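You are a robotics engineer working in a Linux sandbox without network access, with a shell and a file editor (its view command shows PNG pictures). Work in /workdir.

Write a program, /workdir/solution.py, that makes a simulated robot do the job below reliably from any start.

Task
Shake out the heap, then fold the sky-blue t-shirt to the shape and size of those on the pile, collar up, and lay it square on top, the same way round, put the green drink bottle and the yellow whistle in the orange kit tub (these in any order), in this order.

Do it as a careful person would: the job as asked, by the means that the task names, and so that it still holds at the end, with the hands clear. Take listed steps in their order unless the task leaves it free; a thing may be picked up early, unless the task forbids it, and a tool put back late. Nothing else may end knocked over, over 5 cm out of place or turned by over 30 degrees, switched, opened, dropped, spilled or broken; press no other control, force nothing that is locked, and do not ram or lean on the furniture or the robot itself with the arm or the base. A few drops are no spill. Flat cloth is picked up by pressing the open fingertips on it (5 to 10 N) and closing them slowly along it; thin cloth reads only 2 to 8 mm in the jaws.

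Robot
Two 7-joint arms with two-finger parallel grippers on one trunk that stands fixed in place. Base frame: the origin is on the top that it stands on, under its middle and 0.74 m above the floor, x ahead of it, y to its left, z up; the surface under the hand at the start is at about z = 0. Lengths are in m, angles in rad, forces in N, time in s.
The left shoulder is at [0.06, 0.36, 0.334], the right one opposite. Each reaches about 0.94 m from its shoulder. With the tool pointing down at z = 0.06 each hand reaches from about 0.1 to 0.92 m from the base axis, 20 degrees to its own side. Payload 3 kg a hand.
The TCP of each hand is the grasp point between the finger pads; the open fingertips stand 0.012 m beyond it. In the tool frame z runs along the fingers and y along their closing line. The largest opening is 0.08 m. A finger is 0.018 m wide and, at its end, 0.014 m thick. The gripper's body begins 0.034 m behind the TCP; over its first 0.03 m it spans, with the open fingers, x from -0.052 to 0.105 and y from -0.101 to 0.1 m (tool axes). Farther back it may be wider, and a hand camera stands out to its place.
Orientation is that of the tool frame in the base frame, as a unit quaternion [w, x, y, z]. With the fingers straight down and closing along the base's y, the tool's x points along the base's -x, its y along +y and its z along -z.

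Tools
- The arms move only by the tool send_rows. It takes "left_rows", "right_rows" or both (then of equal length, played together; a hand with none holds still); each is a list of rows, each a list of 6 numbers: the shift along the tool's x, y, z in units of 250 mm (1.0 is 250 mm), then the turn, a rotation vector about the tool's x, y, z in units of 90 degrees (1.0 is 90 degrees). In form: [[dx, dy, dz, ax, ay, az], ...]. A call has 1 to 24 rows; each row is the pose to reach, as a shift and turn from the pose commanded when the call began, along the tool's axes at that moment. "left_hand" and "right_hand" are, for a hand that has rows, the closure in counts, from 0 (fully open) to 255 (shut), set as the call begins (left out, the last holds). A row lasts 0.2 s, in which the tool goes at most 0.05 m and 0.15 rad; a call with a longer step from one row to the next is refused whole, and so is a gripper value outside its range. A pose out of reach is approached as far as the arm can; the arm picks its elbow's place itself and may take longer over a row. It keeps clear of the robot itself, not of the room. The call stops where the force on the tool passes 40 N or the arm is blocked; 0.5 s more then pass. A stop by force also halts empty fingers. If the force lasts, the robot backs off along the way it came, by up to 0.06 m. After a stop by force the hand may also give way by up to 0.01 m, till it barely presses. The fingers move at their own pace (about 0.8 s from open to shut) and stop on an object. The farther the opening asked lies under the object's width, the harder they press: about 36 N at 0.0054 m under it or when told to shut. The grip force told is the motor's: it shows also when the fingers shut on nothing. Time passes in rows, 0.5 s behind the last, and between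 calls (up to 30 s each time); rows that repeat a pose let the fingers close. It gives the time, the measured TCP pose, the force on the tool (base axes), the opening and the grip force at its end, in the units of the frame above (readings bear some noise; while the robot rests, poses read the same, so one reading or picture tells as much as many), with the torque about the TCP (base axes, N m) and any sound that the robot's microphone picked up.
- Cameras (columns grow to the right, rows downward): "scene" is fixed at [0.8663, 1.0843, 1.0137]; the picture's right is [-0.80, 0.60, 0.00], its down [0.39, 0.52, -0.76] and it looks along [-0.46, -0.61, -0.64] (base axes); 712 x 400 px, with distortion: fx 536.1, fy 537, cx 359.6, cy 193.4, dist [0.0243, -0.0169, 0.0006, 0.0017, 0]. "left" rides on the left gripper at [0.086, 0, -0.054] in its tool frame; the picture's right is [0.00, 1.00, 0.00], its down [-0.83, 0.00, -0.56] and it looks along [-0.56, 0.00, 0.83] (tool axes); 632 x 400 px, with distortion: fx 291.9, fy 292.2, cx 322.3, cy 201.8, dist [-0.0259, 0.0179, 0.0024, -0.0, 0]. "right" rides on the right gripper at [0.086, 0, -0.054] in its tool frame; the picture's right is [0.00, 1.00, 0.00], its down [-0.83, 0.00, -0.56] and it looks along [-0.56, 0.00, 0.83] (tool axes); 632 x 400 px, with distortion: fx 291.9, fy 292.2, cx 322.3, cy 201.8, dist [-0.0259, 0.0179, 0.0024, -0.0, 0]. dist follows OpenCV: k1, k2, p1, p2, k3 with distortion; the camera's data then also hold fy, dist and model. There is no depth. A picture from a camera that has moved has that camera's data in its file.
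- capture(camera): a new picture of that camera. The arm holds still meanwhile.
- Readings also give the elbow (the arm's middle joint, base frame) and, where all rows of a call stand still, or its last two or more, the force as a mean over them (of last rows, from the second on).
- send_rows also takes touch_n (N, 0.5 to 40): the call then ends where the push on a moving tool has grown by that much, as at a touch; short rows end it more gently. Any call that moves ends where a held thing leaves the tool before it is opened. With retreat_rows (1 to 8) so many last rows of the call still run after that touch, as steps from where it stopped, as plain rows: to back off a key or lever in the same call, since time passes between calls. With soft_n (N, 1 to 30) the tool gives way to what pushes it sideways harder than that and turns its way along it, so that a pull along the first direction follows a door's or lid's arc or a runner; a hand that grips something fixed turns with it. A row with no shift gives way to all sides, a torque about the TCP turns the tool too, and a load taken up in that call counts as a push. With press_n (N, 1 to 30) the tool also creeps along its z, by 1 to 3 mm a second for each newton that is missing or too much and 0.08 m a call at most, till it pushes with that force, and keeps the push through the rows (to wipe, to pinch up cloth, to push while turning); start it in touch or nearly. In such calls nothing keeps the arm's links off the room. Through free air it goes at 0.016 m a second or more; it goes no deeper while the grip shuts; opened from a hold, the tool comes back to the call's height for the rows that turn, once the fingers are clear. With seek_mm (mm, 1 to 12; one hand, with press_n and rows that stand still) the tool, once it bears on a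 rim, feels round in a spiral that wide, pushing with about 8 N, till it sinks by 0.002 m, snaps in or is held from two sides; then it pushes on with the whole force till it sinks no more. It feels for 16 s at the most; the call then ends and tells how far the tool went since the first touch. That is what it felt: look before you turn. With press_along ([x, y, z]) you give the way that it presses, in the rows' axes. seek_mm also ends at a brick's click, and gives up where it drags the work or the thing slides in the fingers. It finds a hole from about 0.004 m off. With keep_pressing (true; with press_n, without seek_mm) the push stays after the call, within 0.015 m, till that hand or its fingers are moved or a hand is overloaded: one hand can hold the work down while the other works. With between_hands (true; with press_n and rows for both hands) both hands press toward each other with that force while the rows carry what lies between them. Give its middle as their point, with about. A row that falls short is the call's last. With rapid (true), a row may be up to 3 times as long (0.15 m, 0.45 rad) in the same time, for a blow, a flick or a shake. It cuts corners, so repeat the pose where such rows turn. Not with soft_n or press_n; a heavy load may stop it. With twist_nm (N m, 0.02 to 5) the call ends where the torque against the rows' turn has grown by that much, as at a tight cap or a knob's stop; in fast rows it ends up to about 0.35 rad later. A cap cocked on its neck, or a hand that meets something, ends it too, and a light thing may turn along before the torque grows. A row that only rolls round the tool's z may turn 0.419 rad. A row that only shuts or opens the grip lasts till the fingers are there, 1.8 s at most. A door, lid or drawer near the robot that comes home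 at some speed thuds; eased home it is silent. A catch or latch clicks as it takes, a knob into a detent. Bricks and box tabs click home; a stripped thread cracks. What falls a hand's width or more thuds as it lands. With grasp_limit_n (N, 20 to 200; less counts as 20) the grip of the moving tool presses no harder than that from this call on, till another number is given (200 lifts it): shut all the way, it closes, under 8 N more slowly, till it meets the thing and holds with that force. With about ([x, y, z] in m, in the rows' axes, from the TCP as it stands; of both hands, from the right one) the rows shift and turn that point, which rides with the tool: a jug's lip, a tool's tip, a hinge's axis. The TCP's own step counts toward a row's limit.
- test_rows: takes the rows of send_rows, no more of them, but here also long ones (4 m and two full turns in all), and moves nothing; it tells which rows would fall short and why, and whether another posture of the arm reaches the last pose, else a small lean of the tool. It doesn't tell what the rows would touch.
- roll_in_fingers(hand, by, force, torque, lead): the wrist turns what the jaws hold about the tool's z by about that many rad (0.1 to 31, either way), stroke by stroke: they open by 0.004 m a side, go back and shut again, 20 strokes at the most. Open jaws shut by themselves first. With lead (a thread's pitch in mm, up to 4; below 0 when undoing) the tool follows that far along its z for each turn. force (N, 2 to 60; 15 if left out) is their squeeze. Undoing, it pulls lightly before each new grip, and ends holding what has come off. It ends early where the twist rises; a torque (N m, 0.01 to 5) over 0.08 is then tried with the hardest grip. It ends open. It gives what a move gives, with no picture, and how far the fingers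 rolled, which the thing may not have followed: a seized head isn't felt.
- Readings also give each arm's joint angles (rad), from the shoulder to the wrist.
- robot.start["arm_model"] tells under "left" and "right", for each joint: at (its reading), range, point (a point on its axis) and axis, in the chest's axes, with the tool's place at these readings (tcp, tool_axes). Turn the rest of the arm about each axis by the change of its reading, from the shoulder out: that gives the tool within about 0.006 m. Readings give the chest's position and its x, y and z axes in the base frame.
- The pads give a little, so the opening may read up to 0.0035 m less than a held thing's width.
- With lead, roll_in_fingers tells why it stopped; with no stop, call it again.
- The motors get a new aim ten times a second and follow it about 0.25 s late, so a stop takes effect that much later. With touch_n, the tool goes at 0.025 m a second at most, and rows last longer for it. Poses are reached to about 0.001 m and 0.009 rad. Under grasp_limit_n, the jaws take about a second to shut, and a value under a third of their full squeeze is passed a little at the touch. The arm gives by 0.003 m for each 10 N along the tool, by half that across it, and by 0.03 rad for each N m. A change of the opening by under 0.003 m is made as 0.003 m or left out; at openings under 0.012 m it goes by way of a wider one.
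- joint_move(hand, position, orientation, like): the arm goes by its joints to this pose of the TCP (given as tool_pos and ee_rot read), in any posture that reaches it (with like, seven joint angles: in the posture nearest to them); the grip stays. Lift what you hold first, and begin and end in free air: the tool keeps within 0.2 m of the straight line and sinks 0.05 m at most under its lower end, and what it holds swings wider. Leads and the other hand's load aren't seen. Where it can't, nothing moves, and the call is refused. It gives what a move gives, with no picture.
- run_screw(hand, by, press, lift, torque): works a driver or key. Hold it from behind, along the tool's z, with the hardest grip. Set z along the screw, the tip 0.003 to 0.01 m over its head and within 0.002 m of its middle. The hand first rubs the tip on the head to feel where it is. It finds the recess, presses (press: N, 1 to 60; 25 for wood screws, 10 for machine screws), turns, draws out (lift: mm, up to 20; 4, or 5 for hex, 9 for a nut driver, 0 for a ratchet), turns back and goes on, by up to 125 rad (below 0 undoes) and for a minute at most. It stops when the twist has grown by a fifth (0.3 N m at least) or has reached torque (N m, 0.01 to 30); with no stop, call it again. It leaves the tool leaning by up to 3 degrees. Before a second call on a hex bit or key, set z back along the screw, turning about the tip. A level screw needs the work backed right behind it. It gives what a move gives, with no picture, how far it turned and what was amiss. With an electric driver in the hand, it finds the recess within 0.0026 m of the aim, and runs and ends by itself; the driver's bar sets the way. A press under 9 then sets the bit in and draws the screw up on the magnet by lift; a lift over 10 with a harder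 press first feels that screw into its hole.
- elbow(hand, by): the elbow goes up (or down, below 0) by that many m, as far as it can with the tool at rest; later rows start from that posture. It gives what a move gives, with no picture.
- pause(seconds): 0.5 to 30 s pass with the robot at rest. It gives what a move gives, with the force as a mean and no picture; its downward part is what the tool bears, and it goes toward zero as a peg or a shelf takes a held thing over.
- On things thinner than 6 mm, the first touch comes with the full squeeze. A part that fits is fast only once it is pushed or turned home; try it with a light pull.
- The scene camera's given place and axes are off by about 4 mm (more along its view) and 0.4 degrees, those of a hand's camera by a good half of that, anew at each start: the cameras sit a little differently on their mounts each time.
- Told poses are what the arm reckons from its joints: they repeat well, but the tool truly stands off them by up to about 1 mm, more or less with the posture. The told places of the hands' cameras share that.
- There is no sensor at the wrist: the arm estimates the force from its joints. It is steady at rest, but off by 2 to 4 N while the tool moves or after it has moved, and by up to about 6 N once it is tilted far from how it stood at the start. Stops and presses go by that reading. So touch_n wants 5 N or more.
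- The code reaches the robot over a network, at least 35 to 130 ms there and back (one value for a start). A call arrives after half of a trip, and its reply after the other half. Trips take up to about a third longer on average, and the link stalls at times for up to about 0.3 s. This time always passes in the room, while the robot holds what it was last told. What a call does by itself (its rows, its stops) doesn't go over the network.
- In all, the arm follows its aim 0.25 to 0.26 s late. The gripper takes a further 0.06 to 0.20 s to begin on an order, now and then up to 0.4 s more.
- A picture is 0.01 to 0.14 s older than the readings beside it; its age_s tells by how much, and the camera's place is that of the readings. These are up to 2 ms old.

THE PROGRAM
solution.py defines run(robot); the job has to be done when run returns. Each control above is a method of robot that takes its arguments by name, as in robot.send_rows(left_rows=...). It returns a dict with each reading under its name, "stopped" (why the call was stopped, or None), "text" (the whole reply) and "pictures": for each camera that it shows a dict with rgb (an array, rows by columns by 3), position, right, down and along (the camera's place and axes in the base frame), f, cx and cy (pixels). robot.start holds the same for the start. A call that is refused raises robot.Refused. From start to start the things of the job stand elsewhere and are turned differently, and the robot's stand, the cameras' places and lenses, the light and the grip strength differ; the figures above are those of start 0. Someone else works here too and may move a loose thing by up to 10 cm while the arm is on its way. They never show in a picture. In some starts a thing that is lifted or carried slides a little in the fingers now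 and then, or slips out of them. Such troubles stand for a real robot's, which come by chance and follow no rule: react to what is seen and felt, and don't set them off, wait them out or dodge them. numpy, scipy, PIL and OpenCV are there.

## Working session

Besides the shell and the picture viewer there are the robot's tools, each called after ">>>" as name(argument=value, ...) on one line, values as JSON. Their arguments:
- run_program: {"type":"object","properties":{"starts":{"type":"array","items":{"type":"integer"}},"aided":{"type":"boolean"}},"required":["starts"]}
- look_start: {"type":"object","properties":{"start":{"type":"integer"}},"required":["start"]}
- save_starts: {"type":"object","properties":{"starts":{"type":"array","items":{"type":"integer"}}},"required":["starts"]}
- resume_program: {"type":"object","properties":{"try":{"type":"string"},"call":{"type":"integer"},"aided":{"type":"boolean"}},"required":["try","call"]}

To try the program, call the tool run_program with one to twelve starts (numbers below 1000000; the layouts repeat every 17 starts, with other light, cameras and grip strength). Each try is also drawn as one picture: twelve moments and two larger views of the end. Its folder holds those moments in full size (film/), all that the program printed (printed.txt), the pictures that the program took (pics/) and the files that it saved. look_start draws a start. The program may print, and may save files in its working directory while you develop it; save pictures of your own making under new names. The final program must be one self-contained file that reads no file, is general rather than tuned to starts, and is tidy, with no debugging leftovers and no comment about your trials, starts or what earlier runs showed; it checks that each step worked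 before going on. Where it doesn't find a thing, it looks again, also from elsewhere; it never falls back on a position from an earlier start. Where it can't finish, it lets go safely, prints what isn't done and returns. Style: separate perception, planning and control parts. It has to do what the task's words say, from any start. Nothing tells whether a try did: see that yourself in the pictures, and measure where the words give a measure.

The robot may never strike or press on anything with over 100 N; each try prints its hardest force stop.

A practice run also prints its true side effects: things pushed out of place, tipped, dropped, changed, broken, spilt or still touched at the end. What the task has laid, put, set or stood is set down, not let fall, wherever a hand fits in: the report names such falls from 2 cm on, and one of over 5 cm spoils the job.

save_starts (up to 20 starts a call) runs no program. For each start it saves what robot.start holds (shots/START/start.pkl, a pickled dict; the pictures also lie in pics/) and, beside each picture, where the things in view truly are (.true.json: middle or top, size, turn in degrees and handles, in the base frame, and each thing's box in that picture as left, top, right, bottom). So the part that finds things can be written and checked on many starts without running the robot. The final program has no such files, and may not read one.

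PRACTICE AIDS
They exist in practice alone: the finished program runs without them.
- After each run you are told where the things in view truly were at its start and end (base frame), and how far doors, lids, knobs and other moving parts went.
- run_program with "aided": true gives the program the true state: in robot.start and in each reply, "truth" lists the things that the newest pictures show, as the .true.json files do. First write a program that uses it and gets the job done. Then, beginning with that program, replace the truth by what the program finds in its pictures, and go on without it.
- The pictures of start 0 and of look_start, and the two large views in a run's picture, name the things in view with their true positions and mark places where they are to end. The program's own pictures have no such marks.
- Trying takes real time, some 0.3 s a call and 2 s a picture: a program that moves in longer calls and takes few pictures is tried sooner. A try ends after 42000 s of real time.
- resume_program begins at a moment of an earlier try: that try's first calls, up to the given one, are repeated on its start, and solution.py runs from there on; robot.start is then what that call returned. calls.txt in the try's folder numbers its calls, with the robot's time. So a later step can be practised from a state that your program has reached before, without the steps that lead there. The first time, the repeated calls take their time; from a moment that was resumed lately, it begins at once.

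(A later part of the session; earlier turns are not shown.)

View /workdir/runs/009_start15/film.png

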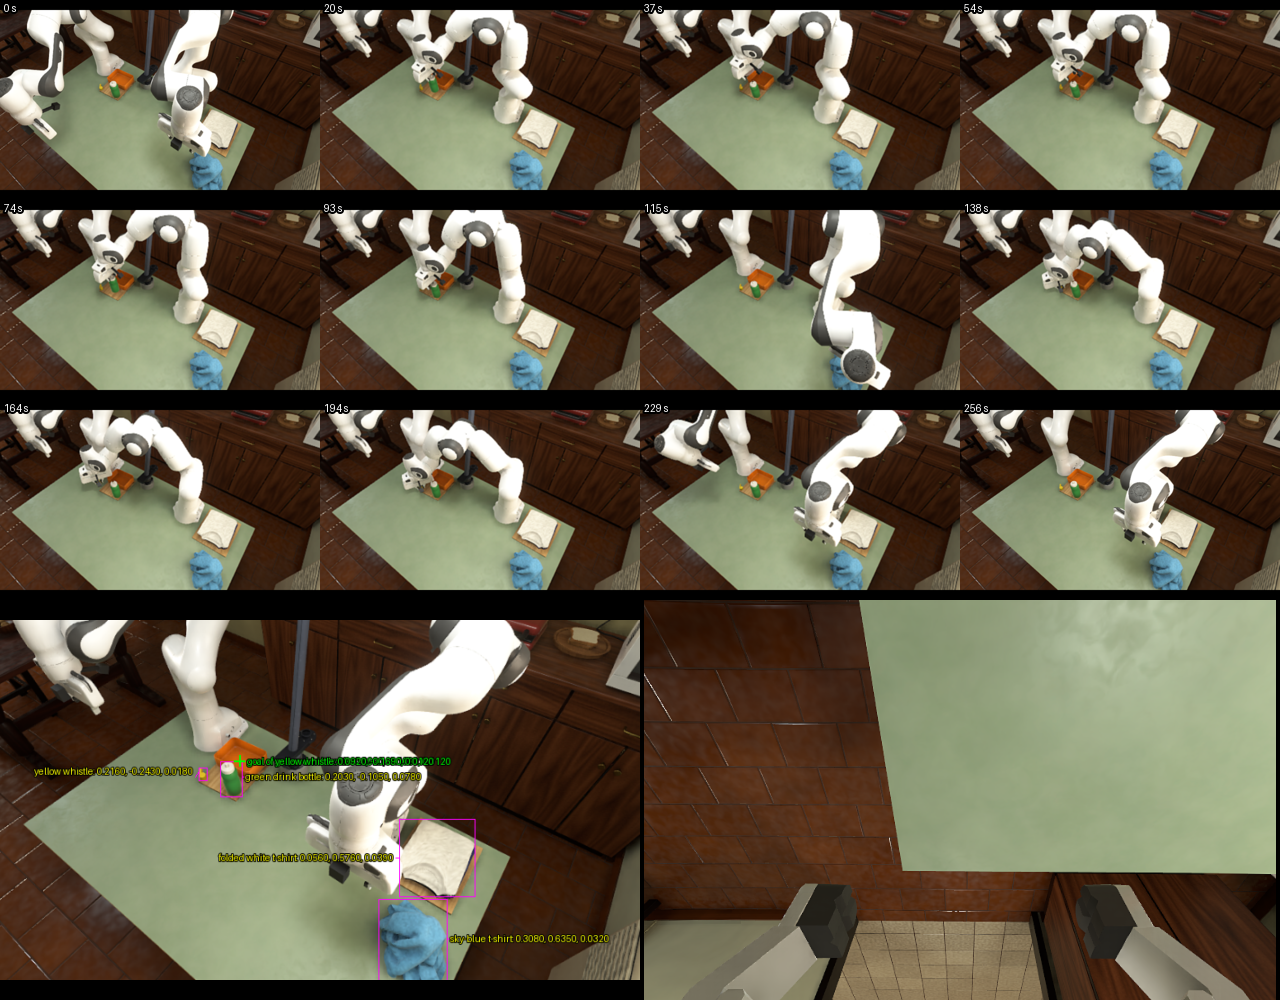

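```bash
cd /workdir; ls; ls dev dev/src; wc -l dev/src/*.py; cat dev/src/0_head.py dev/src/4_planning.py
```

```text
dev
pics
runs
shots
solution.py
start0
viz
dev:
__pycache__
build.sh
chroma.py
colstat.py
crop.py
heaps.py
heapview.py
kin.py
lib.py
main.py
mock.py
mock_a.py
sheet.py
spy.py
src
stub.py
survey_sheet.py
t_job.py
t_kit.py
t_perc.py
t_pile.py
t_plan.py
tables.py

dev/src:
0_head.py
1_perception.py
2_map.py
3_kit.py
4_planning.py
5_control.py
6_job.py
  122 dev/src/0_head.py
  285 dev/src/1_perception.py
   67 dev/src/2_map.py
   75 dev/src/3_kit.py
  364 dev/src/4_planning.py
  249 dev/src/5_control.py
  320 dev/src/6_job.py
 1482 total
"""Shake out and fold a t-shirt, lay it on the pile, and pack the kit tub.

Parts: geometry, perception (hand cameras), planning, control, and the job itself.
Lengths are in m and angles in rad, in the base frame unless noted otherwise.
"""
from collections import namedtuple

import cv2
import numpy as np
from scipy import ndimage
from scipy.optimize import least_squares
from scipy.spatial import cKDTree
from scipy.spatial.transform import Rotation

# --- The robot ---
HANDS = ("left", "right")
SIDE = {"left": 1.0, "right": -1.0}
SHOULDER = {"left": np.array([0.06, 0.36]), "right": np.array([0.06, -0.36])}
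SHOULDER_Z = 0.334
REACH = (0.29, 0.79)        # from the shoulder's axis, fingers straight down
FULL_GAP = 0.08
TIP = 0.012                 # the fingertips stand this far beyond the TCP
CAMERA_PLACE = np.array([0.086, 0.0, -0.054])
CAMERA_TILT = np.arctan2(0.56, 0.83)
# The hand's body from above, as discs: (along the heading, along the closing line, radius).
HAND_BODY = np.array([[0, -0.08, 0.03], [0, -0.04, 0.032], [0, 0.04, 0.032], [0, 0.08, 0.03],
                      [0.028, 0, 0.028], [-0.045, 0, 0.025], [-0.082, 0, 0.026]])

# --- The things ---
LAYER = 0.0022              # thickness of the cloth
HEM_HALF = 0.1625
SHIRT_LENGTH = 0.40
# One half of the flat shirt: (across, along from the hem to the collar).
SHIRT_HALF = np.array([[HEM_HALF, 0.0], [0.155, 0.255], [0.20, 0.245], [0.24, 0.33],
                       [0.15, 0.37], [0.055, SHIRT_LENGTH]])
SHIRT_OUTLINE = np.vstack([SHIRT_HALF, SHIRT_HALF[::-1] * [-1, 1]])
# ... and the part of it that has to be there for the shirt to count as flat.
SHIRT_BODY = np.array([[0.14, 0.015], [0.135, 0.25], [0.125, 0.355], [0.07, 0.375], [0.05, 0.33]])
CORNER_INSET = 0.013        # from a corner along the edge to the middle of the fingers
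PILE_TOP = 0.05
TUB_SIZE = (0.16, 0.12)
TUB_RIM = 0.058
TUB_FLOOR = 0.012
BOARD_TOP = 0.008
BOTTLE_RADIUS = 0.027
BOTTLE_PROFILE = ((0.002, 0.026), (0.1, BOTTLE_RADIUS), (0.128, 0.02), (0.14, 0.006))   # (height, radius)
BOTTLE_MIDDLE, BOTTLE_CAP = 0.06, 0.124


class Trouble(Exception):
    """A step did not work and cannot be repeated."""


class Spoilt(Exception):
    """The shirt has to be spread out again."""


# =============================================================================
# Geometry
# =============================================================================

def unit(v):
    return np.asarray(v, float) / max(np.linalg.norm(v), 1e-9)


def norm(v):
    return float(np.linalg.norm(v))


def bearing(v):
    return float(np.arctan2(v[1], v[0]))


def toward(angle):
    return np.array([np.cos(angle), np.sin(angle)])


def wrap(angle):
    return (angle + np.pi) % (2 * np.pi) - np.pi


def at(point, z):
    return np.array([point[0], point[1], z])


def other(hand):
    return "right" if hand == "left" else "left"


def rectangle(half_width, start, end):
    return np.array([[half_width, start], [half_width, end], [-half_width, end], [-half_width, start]])


def along_polygon(corners, spacing):
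    """Points spread evenly along a closed polygon."""
    closed = np.vstack([corners, corners[:1]])
    run = np.r_[0, np.cumsum(np.linalg.norm(np.diff(closed, axis=0), axis=1))]
    steps = np.linspace(0, run[-1], max(int(run[-1] / spacing), 4), endpoint=False)
    return np.column_stack([np.interp(steps, run, closed[:, k]) for k in (0, 1)])


class Frame(namedtuple("Frame", "origin angle")):
    """A frame on the table. Local points are (across, along); `angle` is the bearing of along."""

    @property
    def along(self):
        return toward(self.angle)

    @property
    def across(self):
        return toward(self.angle - np.pi / 2)

    def world(self, local):
        return self.origin + np.asarray(local, float) @ np.array([self.across, self.along])

    def local(self, points):
        return (np.asarray(points, float) - self.origin) @ np.array([self.across, self.along]).T

    def shifted(self, across, along):
        return Frame(self.world([across, along]), self.angle)


# =============================================================================
# Planning
# =============================================================================
# A hand's way is an array of waypoints (x, y, z, yaw, pitch). Yaw is the heading, square to the
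# closing line and away from the camera; pitch tips the fingers toward the heading.

SAFE_Z = 0.19               # clears the standing bottle
PINCH_GAP = 0.034           # opening for a pinch at an edge
PINCH_OUTSIDE = 0.003       # the outer finger comes down this far outside the edge
FOLD_SLACK = 0.007          # cloth that a fold's bend takes up
COMB_HEIGHT = 0.005
COMB_GAP = 0.018
HEAP_GAP = 0.05
HEM_HANG = 0.39             # how far the shirt hangs down from its hem
SLEEVE_HANG = 0.31          # ... and from its sleeves
SLEEVE_SPAN = 0.47
SIDE_ARC, CROSS_ARC = 0.8, 0.8
CARRY_GAP, CARRY_ACROSS, CARRY_Z = 0.04, 1.0, 0.09
CARRY_SPEED, CARRY_COMB, NUDGES = 0.15, True, 2
LAY_SPEED, FOLD_SPEED = 0.3, 0.2
SIDE_BEND, CROSS_BEND = 0.003, 0.008
SIZE_TOLERANCE = 0.022


def waypoint(point, z, yaw, pitch=0.0):
    return np.array([point[0], point[1], z, yaw, pitch])


def pinch_depth(gap=None):
    """How far inside the edge the cloth is held after a pinch."""
    return (PINCH_GAP if gap is None else gap) - PINCH_OUTSIDE


def reach_margin(hand, points, spare=0.0):
    """How far inside the hand's reach the points are; `spare` is what leaning the hand may add."""
    radius = np.linalg.norm(np.asarray(points)[..., :2] - SHOULDER[hand], axis=-1)
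    return np.minimum(radius - REACH[0], REACH[1] - radius) + spare


def pair_margin(left, right, spare=0.0):
    """Margin for both hands to be at their points at once, without crossing the arms."""
    apart = np.linalg.norm(left - right, axis=-1)
    uncrossed = left[..., 1] - right[..., 1] + np.interp(apart, [0.15, 0.28], [-0.07, 0.10])
    return np.minimum(np.minimum(reach_margin("left", left, spare), reach_margin("right", right, spare)), uncrossed)


def share(first, second, spare=0.0):
    """Which hand takes which of two points: the hands in the points' order, and the margin."""
    return max((HANDS, float(pair_margin(first, second, spare))),
               (HANDS[::-1], float(pair_margin(second, first, spare))), key=lambda choice: choice[1])


def within_wrist(hand, way):
    """The way with its yaws unwrapped and placed best in the wrist's range, and the margin left."""
    way = np.array(way, float)
    way[:, 3] = np.unwrap(way[:, 3])
    offset = way[:, :2] - SHOULDER[hand]
    turn = way[:, 3] - np.unwrap(np.arctan2(offset[:, 1], offset[:, 0])) + SIDE[hand] * 0.83
    shift = -2 * np.pi * np.round((turn.max() + turn.min()) / (4 * np.pi))
    way[:, 3] += shift
    return way, 2.75 - np.abs(turn + shift).max()


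def best_heading(table, hand, way, yaws):
    """The way turned by that of the yaws which suits the wrist and the surroundings best."""
    def merit(yaw):
        turned, margin = within_wrist(hand, way + [0, 0, 0, yaw, 0])
        low = [table.hand_clearance(w[:2], w[3]) for w in turned if w[2] < 0.025]
        return min([0.1 * margin, 0.025] + low) - 0.002 * yaws.index(yaw)

    return within_wrist(hand, way + [0, 0, 0, max(yaws, key=merit), 0])[0]


def facing_pair(middle, axis, apart, z):
    """Waypoints of two hands that face each other; `axis` is the bearing from right to left."""
    return {hand: waypoint(middle + SIDE[hand] * apart / 2 * toward(axis), z, axis - np.pi * (hand == "left"))
            for hand in HANDS}


def pair_ways(pairs):
    return {hand: within_wrist(hand, [pair[hand] for pair in pairs])[0] for hand in HANDS}


def pair_axis(left, right):
    return np.pi / 2 + wrap(bearing(left - right) - np.pi / 2)


# --- Where to lay the shirt ---

class Sites:
    """Margins for a shirt frame of one bearing, for many places of its origin at once."""

    GRID = np.stack(np.meshgrid(np.arange(0.12, 0.75, 0.01), np.arange(-0.4, 0.45, 0.01)), -1).reshape(-1, 2)

    def __init__(self, table, angle, origins=GRID):
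        self.table, self.angle, self.origins = table, angle, origins
        self.frame = Frame(np.zeros(2), angle)
        self.left = 1.0 if self.frame.across[1] > 0 else -1.0

    def place(self, across, along):
        return self.origins + self.frame.world([across, along])

    def cloth(self, polygon):
        points = np.vstack([polygon, along_polygon(polygon, 0.05)])
        return np.min([self.table.room(self.table.cloth_room, self.place(*p)) for p in points], axis=0)

    def hand(self, across, along, yaws):
        return 0.01 + np.max([self.table.hand_clearance(self.place(across, along), self.angle + yaw)
                              for yaw in yaws], axis=0)

    def facing(self, across, along, left, spare=0.02):
        """Two hands that face each other across the shirt, down at the table."""
        reach = pair_margin(self.place(left * across, along), self.place(-left * across, along), spare)
        return np.min([reach] + [self.hand(s * across, along, [s * np.pi / 2]) for s in (-1, 1)], axis=0)

    def aloft(self, across, along, left):
        return pair_margin(self.place(left * across, along), self.place(-left * across, along), 0.05)

    def folding(self):
        """The least margin over all that the hands do to fold a shirt lying here."""
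        margins = [self.facing(0.078, along, self.left) for along in (0.36, -0.02)]
        margins.append(self.cloth(rectangle(0.09, -0.04, 0.0)))
        for s in (-1, 1):
            hem, sleeve = self.place(s * 0.145, 0.015), self.place(s * 0.215, 0.315)
            margins += [np.maximum(pair_margin(hem, sleeve, 0.02), pair_margin(sleeve, hem, 0.02)),
                        self.hand(s * 0.145, 0.015, [0, np.pi]), self.hand(s * 0.215, 0.315, [0, np.pi])]
        return np.min(margins, axis=0)

    def hem_lay(self, left):
        return np.min([self.cloth(SHIRT_OUTLINE), self.facing(0.15, 0.0, left), self.aloft(0.15, 0.42, left)], axis=0)

    def hem_pinch(self, left):
        return self.facing(0.15, 0.02, left, 0.0)

    def best(self, margins):
        k = np.argmax(margins)
        return Frame(self.origins[k], self.angle), float(margins[k])


def plan_folding_site(table, pile):
    """Where to fold: with room for the hands, and so that the fold can lead the way onto the pile."""
    inner = np.sign(pile.frame.local([0.4, 0.0])[0])
    choices = []
    for turn in np.radians(np.arange(15, 80, 7.5)):
        sites = Sites(table, wrap(pile.frame.angle + inner * turn))
        margins = np.minimum(sites.folding(), sites.hem_lay(sites.left))
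        detour = np.linalg.norm(sites.place(0, 0.07) - pile.frame.world([inner * 0.22, -0.24]), axis=1)
        frame, merit = sites.best(np.minimum(margins, 0.022) + 0.1 * margins - 0.04 * detour)
        choices.append((merit - 0.01 * turn, frame))
    return max(choices, key=lambda choice: choice[0])[1]


def left_side(frame):
    """The sign of `across` on which the left hand works."""
    return 1.0 if frame.across[1] > 0 else -1.0


def plan_halfway_site(table, left, goal_left):
    """Where to lay the shirt by its hem so that the hands can swap corners next time."""
    choices = []
    for angle in np.radians([-110, -100, -90, -80, -70, 70, 80, 90, 100, 110]):
        sites = Sites(table, angle)
        choices.append(sites.best(np.minimum(sites.hem_lay(left), sites.hem_pinch(goal_left))))
    return max(choices, key=lambda choice: choice[1])[0]


def plan_first_site(table):
    """Where to lay the shirt by its sleeves: the frame of its hem, and the left hand's side.

    It is best if either hand can then take either corner, as the face that comes up is not known.
    """
    outline = np.vstack([rectangle(0.17, -0.03, 0.3), [[-0.24, 0.29], [0.24, 0.29]]])
    choices = []
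    for angle in np.radians(np.arange(-180, 180, 10)):
        sites = Sites(table, angle)
        cloth, pinches = sites.cloth(outline), [sites.hem_pinch(left) for left in (-1, 1)]
        for left in (-1, 1):
            laying = np.min([cloth, sites.facing(0.225, 0.3, left, 0.04), sites.aloft(0.235, -0.05, left)], axis=0)
            for pinch, bonus in ((np.minimum(*pinches), 0.04), (np.maximum(*pinches), 0.0)):
                frame, margin = sites.best(np.minimum(laying, pinch))
                choices.append((min(margin, 0.04) + bonus * (margin > 0.012), frame, left))
    return max(choices, key=lambda choice: choice[0])[1:]


def plan_lay(grips, site, left, apart, start, end, hang):
    """Ways for two hands that take cloth at `grips`, shake it out and trail it flat onto a site.

    Returns the ways in four stages: the pinch, the lift, the stretch, and the shake with the lay.
    `apart` is the hands' distance before and after the stretch.
    """
    points = {hand: grip[:2] for hand, grip in grips.items()}
    first, last = pair_axis(points["left"], points["right"]), pair_axis(site.world([left, 0]), site.world([-left, 0]))
    middle, span = (points["left"] + points["right"]) / 2, norm(points["left"] - points["right"])
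    over, top = site.world([0, start + 0.3 * (end - start)]), hang + 0.09
    turns = np.linspace(0, 1, 2 + int(abs(last - first) / 0.3))[1:]
    lift = [facing_pair(middle, first, span, 0.12), facing_pair(middle, first, apart[0], hang + 0.04)]
    lift += [facing_pair(middle + t * (over - middle), first + t * (last - first), apart[0], top) for t in turns]
    shake = [facing_pair(over, last, apart[1], top + rise) for rise in (0.09, -0.01, 0.08, 0.0)]
    stations = [(0.0, hang + 0.045), (0.18, 0.84 * hang + 0.02), (0.88, 0.055), (1.0, TIP + COMB_HEIGHT + LAYER)]
    lay = [facing_pair(site.world([0, start + t * (end - start)]), last, apart[1] - 0.02 * t * (apart[1] > 0.4), z)
           for t, z in stations]
    stages = [[grips], lift, [facing_pair(over, last, apart[1], top)], shake + lay]
    ways = pair_ways([pair for stage in stages for pair in stage])
    ends = np.cumsum([len(stage) for stage in stages])
    return [{hand: way[end - len(stage):end] for hand, way in ways.items()} for stage, end in zip(stages, ends)]


def narrowed(ways, apart):
    """The ways of two hands, brought no farther apart than that."""
    span = ways["left"][:, :2] - ways["right"][:, :2]
    excess = span * np.maximum(1 - apart / np.linalg.norm(span, axis=1, keepdims=True), 0) / 2
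    return {hand: way - SIDE[hand] * np.pad(excess, ((0, 0), (0, 3))) for hand, way in ways.items()}


# --- Heap, folds and carry ---

def plan_pair_grips(table, points, turns=(0,)):
    """Waypoints for two hands to pinch at points, facing each other but for a turn; and the margin."""
    axis, grips = pair_axis(points["left"], points["right"]), {}
    margins = [pair_margin(points["left"], points["right"], 0.02)]
    for hand, point in points.items():
        yaws = [axis - np.pi * (hand == "left") + turn for turn in turns]
        rooms = [min(table.hand_clearance(point, yaw) + 0.012, 0.02) for yaw in yaws]
        grips[hand] = waypoint(point, TIP, yaws[int(np.argmax(rooms))])
        margins += [max(rooms), table.room(table.finger_room, point) - 0.015]
    return grips, float(min(margins))


def plan_heap_drag(table, corners):
    """One hand draws the heap by a corner to where both hands can take it."""
    t = np.linspace(0, 1, 14)[:, None]
    heights = np.r_[TIP, np.full(len(t) - 2, 0.07), 0.03]
    ends = [np.array([x, y]) for x in np.arange(0.32, 0.53, 0.05) for y in np.arange(-0.2, 0.21, 0.04)]
    choices = []
    for corner, inward in corners:
        start = corner + 0.03 * inward
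        hand = choose_hand(start)

        def merit(track):
            behind = np.linalg.norm(track - track[-1], axis=1)
            tails = [track[np.argmin(np.abs(behind - length))] for length in (0.3, 0.43)]
            grips = [plan_pair_grips(table, dict(zip(share(tail, track[-1])[0], (tail, track[-1])))) for tail in tails]
            return (min(grips[0][1], grips[1][1], reach_margin(hand, track, 0.06).min())
                    + 0.1 * np.minimum(table.room(table.cloth_room, track[2:]), 0.14).mean()
                    + 0.1 * min(*table.room(table.cloth_room, np.array(tails + [track[-1]])), 0.16))

        track = max((start + t * (end - start) + np.sin(np.pi * t) * bow * toward(bearing(end - start) + np.pi / 2)
                     for end in ends for bow in (-0.12, -0.06, 0, 0.06, 0.12)), key=merit)
        yaws = [bearing(inward) + flip + turn for turn in (0, 0.4, -0.4, 0.8, -0.8, 1.2, -1.2) for flip in (0, np.pi)]
        way = best_heading(table, hand, np.array([waypoint(p, z, 0.0) for p, z in zip(track, heights)]), yaws)
        margin = min(reach_margin(hand, start, 0.03), table.hand_clearance(start, way[0, 3]) + 0.01, 0.03)
        choices.append((margin - 0.02 * norm(start - table.middle), hand, way))
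    return max(choices, key=lambda choice: choice[0])[1:]


def fold_arc(start, end, height, land_z, count):
    """Waypoints (yaw still zero) that turn a flap over without pulling at the cloth under it."""
    t = np.linspace(0, 1, count + 1)
    z = TIP + LAYER + height * (1 - np.abs(2 * t - 1) ** 1.5) + t * (land_z - TIP - LAYER)
    return np.array([waypoint(start + s * (end - start), h, 0.0) for s, h in zip(t, z)])


def plan_side_fold(table, frame, side, edges, crease):
    """Ways that fold one side in at across = side * crease; `edges` are its hem and sleeve points."""
    hands, _ = share(*edges, 0.02)
    ways = {}
    for hand, edge, facing in zip(hands, edges, (0.0, np.pi)):
        across, along = frame.local(edge)
        flap = side * across - pinch_depth() - crease
        start, end = (frame.world([side * u, along]) for u in (crease + flap, crease - flap + FOLD_SLACK))
        arc = fold_arc(start, end, SIDE_ARC * flap, TIP + COMB_HEIGHT + 2 * LAYER, 8)
        ways[hand] = best_heading(table, hand, arc, [frame.angle + facing, frame.angle + facing + np.pi])
    return ways


def plan_cross_fold(frame, edges, crease):
    """Ways that fold the collar end over at along = crease; `edges` are the two shoulder points."""
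    hands, _ = share(*edges, 0.02)
    ways = {}
    for hand, edge in zip(hands, edges):
        across, along = frame.local(edge)
        flap = along - pinch_depth() - crease
        start, end = (frame.world([across, v]) for v in (crease + flap, crease - flap + 2.5 * FOLD_SLACK))
        arc = fold_arc(start, end, CROSS_ARC * flap, TIP + COMB_HEIGHT + 4 * LAYER, 14)
        ways[hand] = within_wrist(hand, arc + [0, 0, 0, frame.angle + np.sign(across) * np.pi / 2, 0.2])[0]
    return ways


def trailing_angles(track, angle, lever):
    """How a flat thing turns when it is drawn along a track by the point `lever` from its middle."""
    angles, offset = [angle], np.arctan2(-lever[0], lever[1])
    rate = norm(lever) / (norm(lever) ** 2 + 0.08 ** 2)
    for step in np.diff(track, axis=0):
        angles.append(angles[-1] + rate * norm(step) * np.sin(bearing(step) - angles[-1] - offset))
    return np.array(angles)


def plan_tow(hand, start, end, lever):
    """A track for the held point that takes the folded shirt from one frame to another."""
    first, last = start.world(lever), end.world(lever)
    offset, span = np.arctan2(-lever[0], lever[1]), norm(last - first)
    t = np.linspace(0, 1, 31)[:, None]
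    best = None
    for lead in np.radians(np.arange(-60, 61, 10)):
        for finish in np.radians(np.arange(-45, 46, 2.5)):
            knots = (first, first + 0.4 * span * toward(start.angle + offset + lead),
                     last - 0.4 * span * toward(end.angle + offset + finish), last)
            track = sum(w * k for w, k in zip(((1 - t) ** 3, 3 * t * (1 - t) ** 2, 3 * t * t * (1 - t), t ** 3), knots))
            angles = trailing_angles(track, start.angle, lever)
            cost = (8 * abs(wrap(angles[-1] - end.angle)) + 0.5 * lead ** 2 + finish ** 2
                    - 10 * min(reach_margin(hand, track[:24], 0.03).min(), 0))
            if best is None or cost < best[0]:
                best = (cost, track, angles)
    return best[1:]




def plan_pull(table, hand, package, lever, normal, track, angles, heights):
    """A way that takes the folded shirt at `lever`, closing along `normal`, and draws it along a track."""
    way = np.array([waypoint(p, z, angle - angles[0]) for p, z, angle in zip(track, heights, angles)])
    yaw = bearing(package.frame.world(normal) - package.frame.origin) + np.pi / 2
    return best_heading(table, hand, way, [yaw, yaw + np.pi])


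# --- The kit ---

def choose_hand(*points):
    return max(HANDS, key=lambda hand: min(reach_margin(hand, point) for point in points))


def plan_parking(table, hand, keep_off):
    """A free place for the bottle, far from where the shirt is handled."""
    spots = table.xy[table.of("table") & table.on_table]
    margins = [table.room(table.cloth_room, spots) - 0.065, table.room(table.hand_room, spots) - 0.11,
               reach_margin(hand, spots) - 0.01, spots[:, 0] - 0.2]
    margins += [np.linalg.norm(spots - point, axis=1) - distance for point, distance in keep_off]
    merit = np.minimum(np.min(margins, axis=0), 0.015) + 0.15 * np.abs(spots[:, 1] - table.middle[1])
    return spots[np.argmax(merit)]


def tub_places(tub, item, whistle):
    """Frames for a thing in the tub: the whistle goes into a corner, the bottle clear of it."""
    if whistle is None:
        return [Frame(tub.world([u * 0.017, v * 0.034]), tub.angle + np.pi * (v < 0)) for u in (-1, 1) for v in (-1, 1)]
    u, v = np.where(tub.local(whistle.frame.origin) < 0, -1, 1)
    if item.standing:
        return [Frame(tub.world([-u * 0.006, -v * 0.028]), angle) for angle in np.arange(12) * np.pi / 6]
    return [Frame(tub.world([-u * 0.001, -v * 0.004]), bearing(tub.world([-u * 0.38, v * 0.92]) - tub.origin))]


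def plan_transfers(table, item, places):
    """Ways to take a thing to one of the places, best first: (hand, grasp and release waypoints)."""
    choices = []
    for hand in HANDS:
        for yaw in item.frame.angle + np.arange(0, 8, 1 if item.standing else 4) * np.pi / 4:
            for place in places:
                way, margin = within_wrist(hand, [waypoint(item.frame.origin, item.z, yaw), waypoint(
                    place.origin, item.z, yaw + wrap(place.angle - item.frame.angle))])
                room = table.hand_clearance(way[0, :2], way[0, 3]) if item.z < 0.02 else 1.0
                outward = sum(np.cos(w[3] - bearing(w[:2] - SHOULDER[hand])) for w in way)
                choices.append((min(0.1 * margin, reach_margin(hand, way).min(), 0.03) + 0.2 * min(room, 0.01)
                                + 0.002 * outward, hand, way))
    return [choice[1:] for choice in sorted(choices, key=lambda choice: -choice[0])]
```

```bash
cd /workdir; cat dev/src/5_control.py
```

```text
# =============================================================================
# Control
# =============================================================================

ROW_TIME = 0.2
FAST, STEADY, SLOW = 0.48, 0.22, 0.1       # m/s


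def attitude(hand, way_point):
    """The tool's axes at a waypoint, leaning in or out only as far as the arm's reach asks."""
    point, (yaw, pitch) = way_point[:3], way_point[3:]
    upright = Rotation.from_euler("ZY", [yaw, -pitch]).as_matrix() @ np.diag([-1.0, 1.0, -1.0])
    axis = np.cross(at(unit(point[:2] - SHOULDER[hand]), 0), [0, 0, 1.0])

    def leaning(lean):
        axes = Rotation.from_rotvec(axis * lean).as_matrix() @ upright
        flange = point - 0.207 * axes[:, 2] - at(SHOULDER[hand], SHOULDER_Z)
        return axes, norm(flange - 0.088 * unit(flange - axes[:, 2] * (flange @ axes[:, 2])))

    lean, (axes, wrist) = 0.0, leaning(0.0)
    while wrist > 0.695 and lean < 0.9:
        lean += 0.01
        axes, wrist = leaning(lean)
    while wrist < 0.23 and lean > -0.6 and point[2] < 0.36:
        lean -= 0.01
        axes, wrist = leaning(lean)
    return axes


def eye_waypoint(hand, camera, yaw=0.0, lean=0.17):
    """The waypoint that puts the hand's camera at a place, looking down and `lean` ahead."""
    axes = Rotation.from_euler("ZY", [yaw, CAMERA_TILT - lean]).as_matrix() @ np.diag([-1.0, 1.0, -1.0])
    point = np.asarray(camera) - axes @ CAMERA_PLACE
    return within_wrist(hand, [waypoint(point, point[2], yaw, lean - CAMERA_TILT)])[0][0]


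class Arms:
    """Moves the two hands along waypoints and takes their pictures."""

    def __init__(self, robot):
        self.robot, self.reading = robot, robot.start
        self.casts, self.aim, self.place = {}, {}, {}
        for hand in HANDS:
            self._adopt(hand)

    def pose(self, hand):
        w, x, y, z = self.reading[hand + "_ee_rot"]
        return np.array(self.reading[hand + "_tool_pos"], float), Rotation.from_quat([x, y, z, w]).as_matrix()

    def gap(self, hand):
        return self.reading[hand + "_finger_gap"]

    def force(self, hand):
        return np.array(self.reading[hand + "_force"], float)

    def _adopt(self, hand):
        """Carry on from where the hand really is."""
        point, axes = self.aim[hand] = self.pose(hand)
        yaw = bearing(axes[:2, 1]) - np.pi / 2
        pitch = np.arctan2(axes[:2, 2] @ toward(yaw), -axes[2, 2])
        self.place[hand] = within_wrist(hand, [waypoint(point, point[2], yaw, pitch)])[0][0]

    def _poses(self, ways, speeds):
        """Row by row, the waypoint and the pose of each hand."""
        rapid = max(speeds) > 0.245
        most_turn = 0.32 if rapid else 0.13
        place, pose, rows = {h: self.place[h] for h in ways}, {h: self.aim[h] for h in ways}, []
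        for k, speed in enumerate(speeds):
            steps = {h: ways[h][k] - place[h] for h in ways}
            if k < len(speeds) - 1 and all(not step.any() for step in steps.values()):
                continue
            count = max(int(np.ceil(max(norm(s[:3]) / (speed * ROW_TIME), norm(s[3:]) / most_turn, 1) - 1e-6))
                        for s in steps.values())
            for i in range(1, count + 1):
                mid = {h: place[h] + steps[h] * i / count for h in ways}
                turns = {h: Rotation.from_matrix(pose[h][1].T @ attitude(h, mid[h])).as_rotvec() for h in ways}
                parts = max(int(np.ceil(max(norm(turn) / (1.1 * most_turn), 1))) for turn in turns.values())
                for t in np.arange(1, parts + 1) / parts:
                    rows.append({h: (mid[h], (pose[h][0] + t * (mid[h][:3] - pose[h][0]),
                                              pose[h][1] @ Rotation.from_rotvec(t * turns[h]).as_matrix()))
                                 for h in ways})
                pose = {h: rows[-1][h][1] for h in ways}
            place = {h: ways[h][k] for h in ways}
        return rows, rapid

    def _row(self, hand, pose):
        point, axes = self.aim[hand]
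        turn = Rotation.from_matrix(axes.T @ pose[1]).as_rotvec()
        return [float(v) for v in np.r_[axes.T @ (pose[0] - point) / 0.25, turn / (np.pi / 2)]]

    def move(self, ways, speed=STEADY, gap=None, **options):
        """Follow the ways, one speed for all or one for each leg. True if the hands got there."""
        ways = {hand: np.array(way, float) for hand, way in ways.items()}
        rows, rapid = self._poses(ways, np.broadcast_to(speed, len(next(iter(ways.values())))))
        if rapid:
            options["rapid"] = True
        for first in range(0, len(rows), 24):
            chunk = rows[first:first + 24]
            for hand in ways:
                options[hand + "_rows"] = [self._row(hand, row[hand][1]) for row in chunk]
                if gap is not None:
                    options[hand + "_hand"] = int(round(255 * (1 - gap / FULL_GAP)))
            self.reading = self.robot.send_rows(**options)
            arrived = not self.reading["stopped"] and all(self._is_at(h, chunk[-1][h][1]) for h in ways)
            for hand in ways:
                self.place[hand], self.aim[hand] = chunk[-1][hand]
                if not arrived or "press_n" in options:
                    self._adopt(hand)
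            if not arrived:
                return False
        return True

    def _is_at(self, hand, pose):
        point, axes = self.pose(hand)
        return norm(point - pose[0]) < 0.012 and Rotation.from_matrix(axes.T @ pose[1]).magnitude() < 0.06

    def can_follow(self, hand, way):
        """Whether the robot says that the hand alone can follow the way from where it is."""
        rows, _ = self._poses({hand: np.array(way)}, [0.7] * len(way))
        chosen = [rows[int(k)] for k in np.linspace(0, len(rows) - 1, min(len(rows), 24))]
        try:
            reply = self.robot.test_rows(**{hand + "_rows": [self._row(hand, row[hand][1]) for row in chosen]})
        except self.robot.Refused:
            return False
        return "fall short" not in reply["text"]

    def shifted(self, hand, offset=(0, 0), rise=0.0):
        return self.place[hand] + np.r_[offset, rise, 0, 0]

    def raised(self, hand, z=SAFE_Z):
        return self.shifted(hand, rise=max(z - self.place[hand][2], 0))

    def route(self, hand, goal, height=SAFE_Z):
        """Up, round the arm's own base, over the goal and down to it."""
        start, over = self.raised(hand, height), np.r_[goal[:2], max(goal[2], height), goal[3:]]
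        between = start + np.array([[0.33], [0.67]]) * (over - start)
        radii = [norm(w[:2] - SHOULDER[hand]) for w in (start, over)]
        for w in between:
            outward = w[:2] - SHOULDER[hand]
            w[:2] = SHOULDER[hand] + unit(outward) * max(norm(outward), min(*radii, 0.4))
        return np.array([start, *between, over, goal])

    def travel(self, goals, gap=None, insist=True):
        """Take empty hands to waypoints, over everything on the table."""
        def go(hands):
            return self.move({hand: self.route(hand, goals[hand]) for hand in hands}, FAST, gap)

        if go(list(goals)):
            return
        for _ in range(2):
            if all([go([hand]) or self._repose(hand, self.route(hand, goals[hand])[-2]) and go([hand])
                    for hand in goals]):
                return
        if insist:
            raise Trouble("the hands cannot get to where they are needed")

    def _repose(self, hand, goal):
        """Reach a waypoint in free air in whatever posture the arm needs."""
        x, y, z, w = Rotation.from_matrix(attitude(hand, goal)).as_quat()
        try:
            self.reading = self.robot.joint_move(hand=hand, position=[float(v) for v in goal[:3]],
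                                                 orientation=[float(v) for v in (w, x, y, z)])
        except self.robot.Refused:
            return False
        self._adopt(hand)
        return not self.reading["stopped"]

    def rest_waypoint(self, hand):
        return waypoint((0.37, 0.46 * SIDE[hand]), 0.33, 0.0)

    def picture(self, hand):
        view = View(self.robot.capture(camera=hand)["pictures"][hand], self.casts.get(hand))
        self.casts[hand] = view.cast
        return view

    def look(self, point, height):
        """A picture of a place from above, or from as near to that as an arm gets."""
        hand = "left" if point[1] > 0 else "right"
        outward = point[:2] - SHOULDER[hand]
        if outward[0] < 0.15 and SIDE[hand] * outward[1] > 0.15:
            yaw, ahead = bearing(outward), 0.02
        else:
            yaw, ahead = 0.0, max(0.3 - point[0], 0.02)
        eye = eye_waypoint(hand, at(point[:2] + ahead * toward(yaw), height), yaw, 0.19 - np.arctan(ahead / height))
        self.travel({hand: eye, other(hand): self.rest_waypoint(other(hand))}, FULL_GAP, insist=False)
        return self.picture(hand)

    def squeeze(self, hands, gap, shifts=None, rows=5, **options):
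        """Set the opening while the hands creep by their shifts."""
        shifts = shifts or {}
        creep = np.minimum(np.arange(1, rows + 1) / 2, 1)
        ways = {hand: [self.shifted(hand, t * shifts.get(hand, np.zeros(2)) + 1e-4 * (k % 2))
                       for k, t in enumerate(creep)] for hand in hands}
        return self.move(ways, STEADY, gap, **options)

    def hover(self, starts, gap):
        self.travel({hand: np.r_[w[:2], max(w[2] + 0.09, 0.13), w[3:]] for hand, w in starts.items()}, gap)

    def pinch(self, grips, gap, inward=None, layers=1, support=0.0):
        """Press the open fingertips on cloth and close them, ending at the waypoints `grips`.

        With `inward`, the inner finger stands still while the outer one sweeps the edge up to it.
        """
        shifts = {hand: inward[hand] * gap / 2 if inward else np.zeros(2) for hand in grips}
        floor = support + TIP + (layers - 1) * LAYER
        starts = {hand: np.r_[w[:2] - shifts[hand], floor + 0.009 * abs(np.sin(w[4])), w[3:]] for hand, w in grips.items()}
        self.hover(starts, gap)
        down = {hand: [w + [0, 0, rise, 0, 0] for rise in (0.05, 0.018, 0.004, 0)] for hand, w in starts.items()}
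        if not self.move(down, [STEADY, 0.16, 0.07, 0.02]):
            return False
        for _ in range(3):
            pushes = {hand: self.force(hand)[2] for hand in grips}
            if all(4.5 < push < 15 for push in pushes.values()):
                break
            self.move({hand: [self.shifted(hand, rise=np.clip((push - 8) * 3e-4, -0.002, 0.006))]
                       for hand, push in pushes.items()})
        self.squeeze(grips, 0.0, shifts)
        if any(self.gap(hand) > 0.02 for hand in grips):
            self.squeeze(grips, 0.0, rows=3)
        return self.holds(grips)

    def holds(self, hands):
        return all(0.0012 < self.gap(hand) < 0.025 for hand in hands)

    def comb_off(self, hands, direction, length=0.04):
        """Open a little and stroke on low, so that the pinched edge is laid out, then lift."""
        ways = {hand: [self.shifted(hand, direction * run, rise) for run, rise in
                       ((0.001, 0), (0.005, 0), (length, 0), (length + 0.008, 0.02))] for hand in hands}
        self.move(ways, [STEADY, STEADY, SLOW, STEADY], COMB_GAP)

    def let_go(self, hands):
        self.squeeze(hands, 0.04, rows=3)
        self.move({hand: [self.shifted(hand, rise=0.05)] for hand in hands})



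    def set_down(self, hands):
        """Bring whatever the hands still hold down to the table and let go of it."""
        for hand in hands:
            if 0.0012 < self.gap(hand) < 0.062 and self.place[hand][2] > 0.1:
                self.move({hand: [self.shifted(hand, rise=0.1 - self.place[hand][2])]})
        self.let_go(hands)

    def feel_down(self, hand, z):
        """Lower the hand slowly until it touches something, but not below z."""
        drop = self.place[hand][2] - z
        self.move({hand: [self.shifted(hand, rise=-drop)]}, 0.025, touch_n=6)
        return bool(self.reading["stopped"])
```

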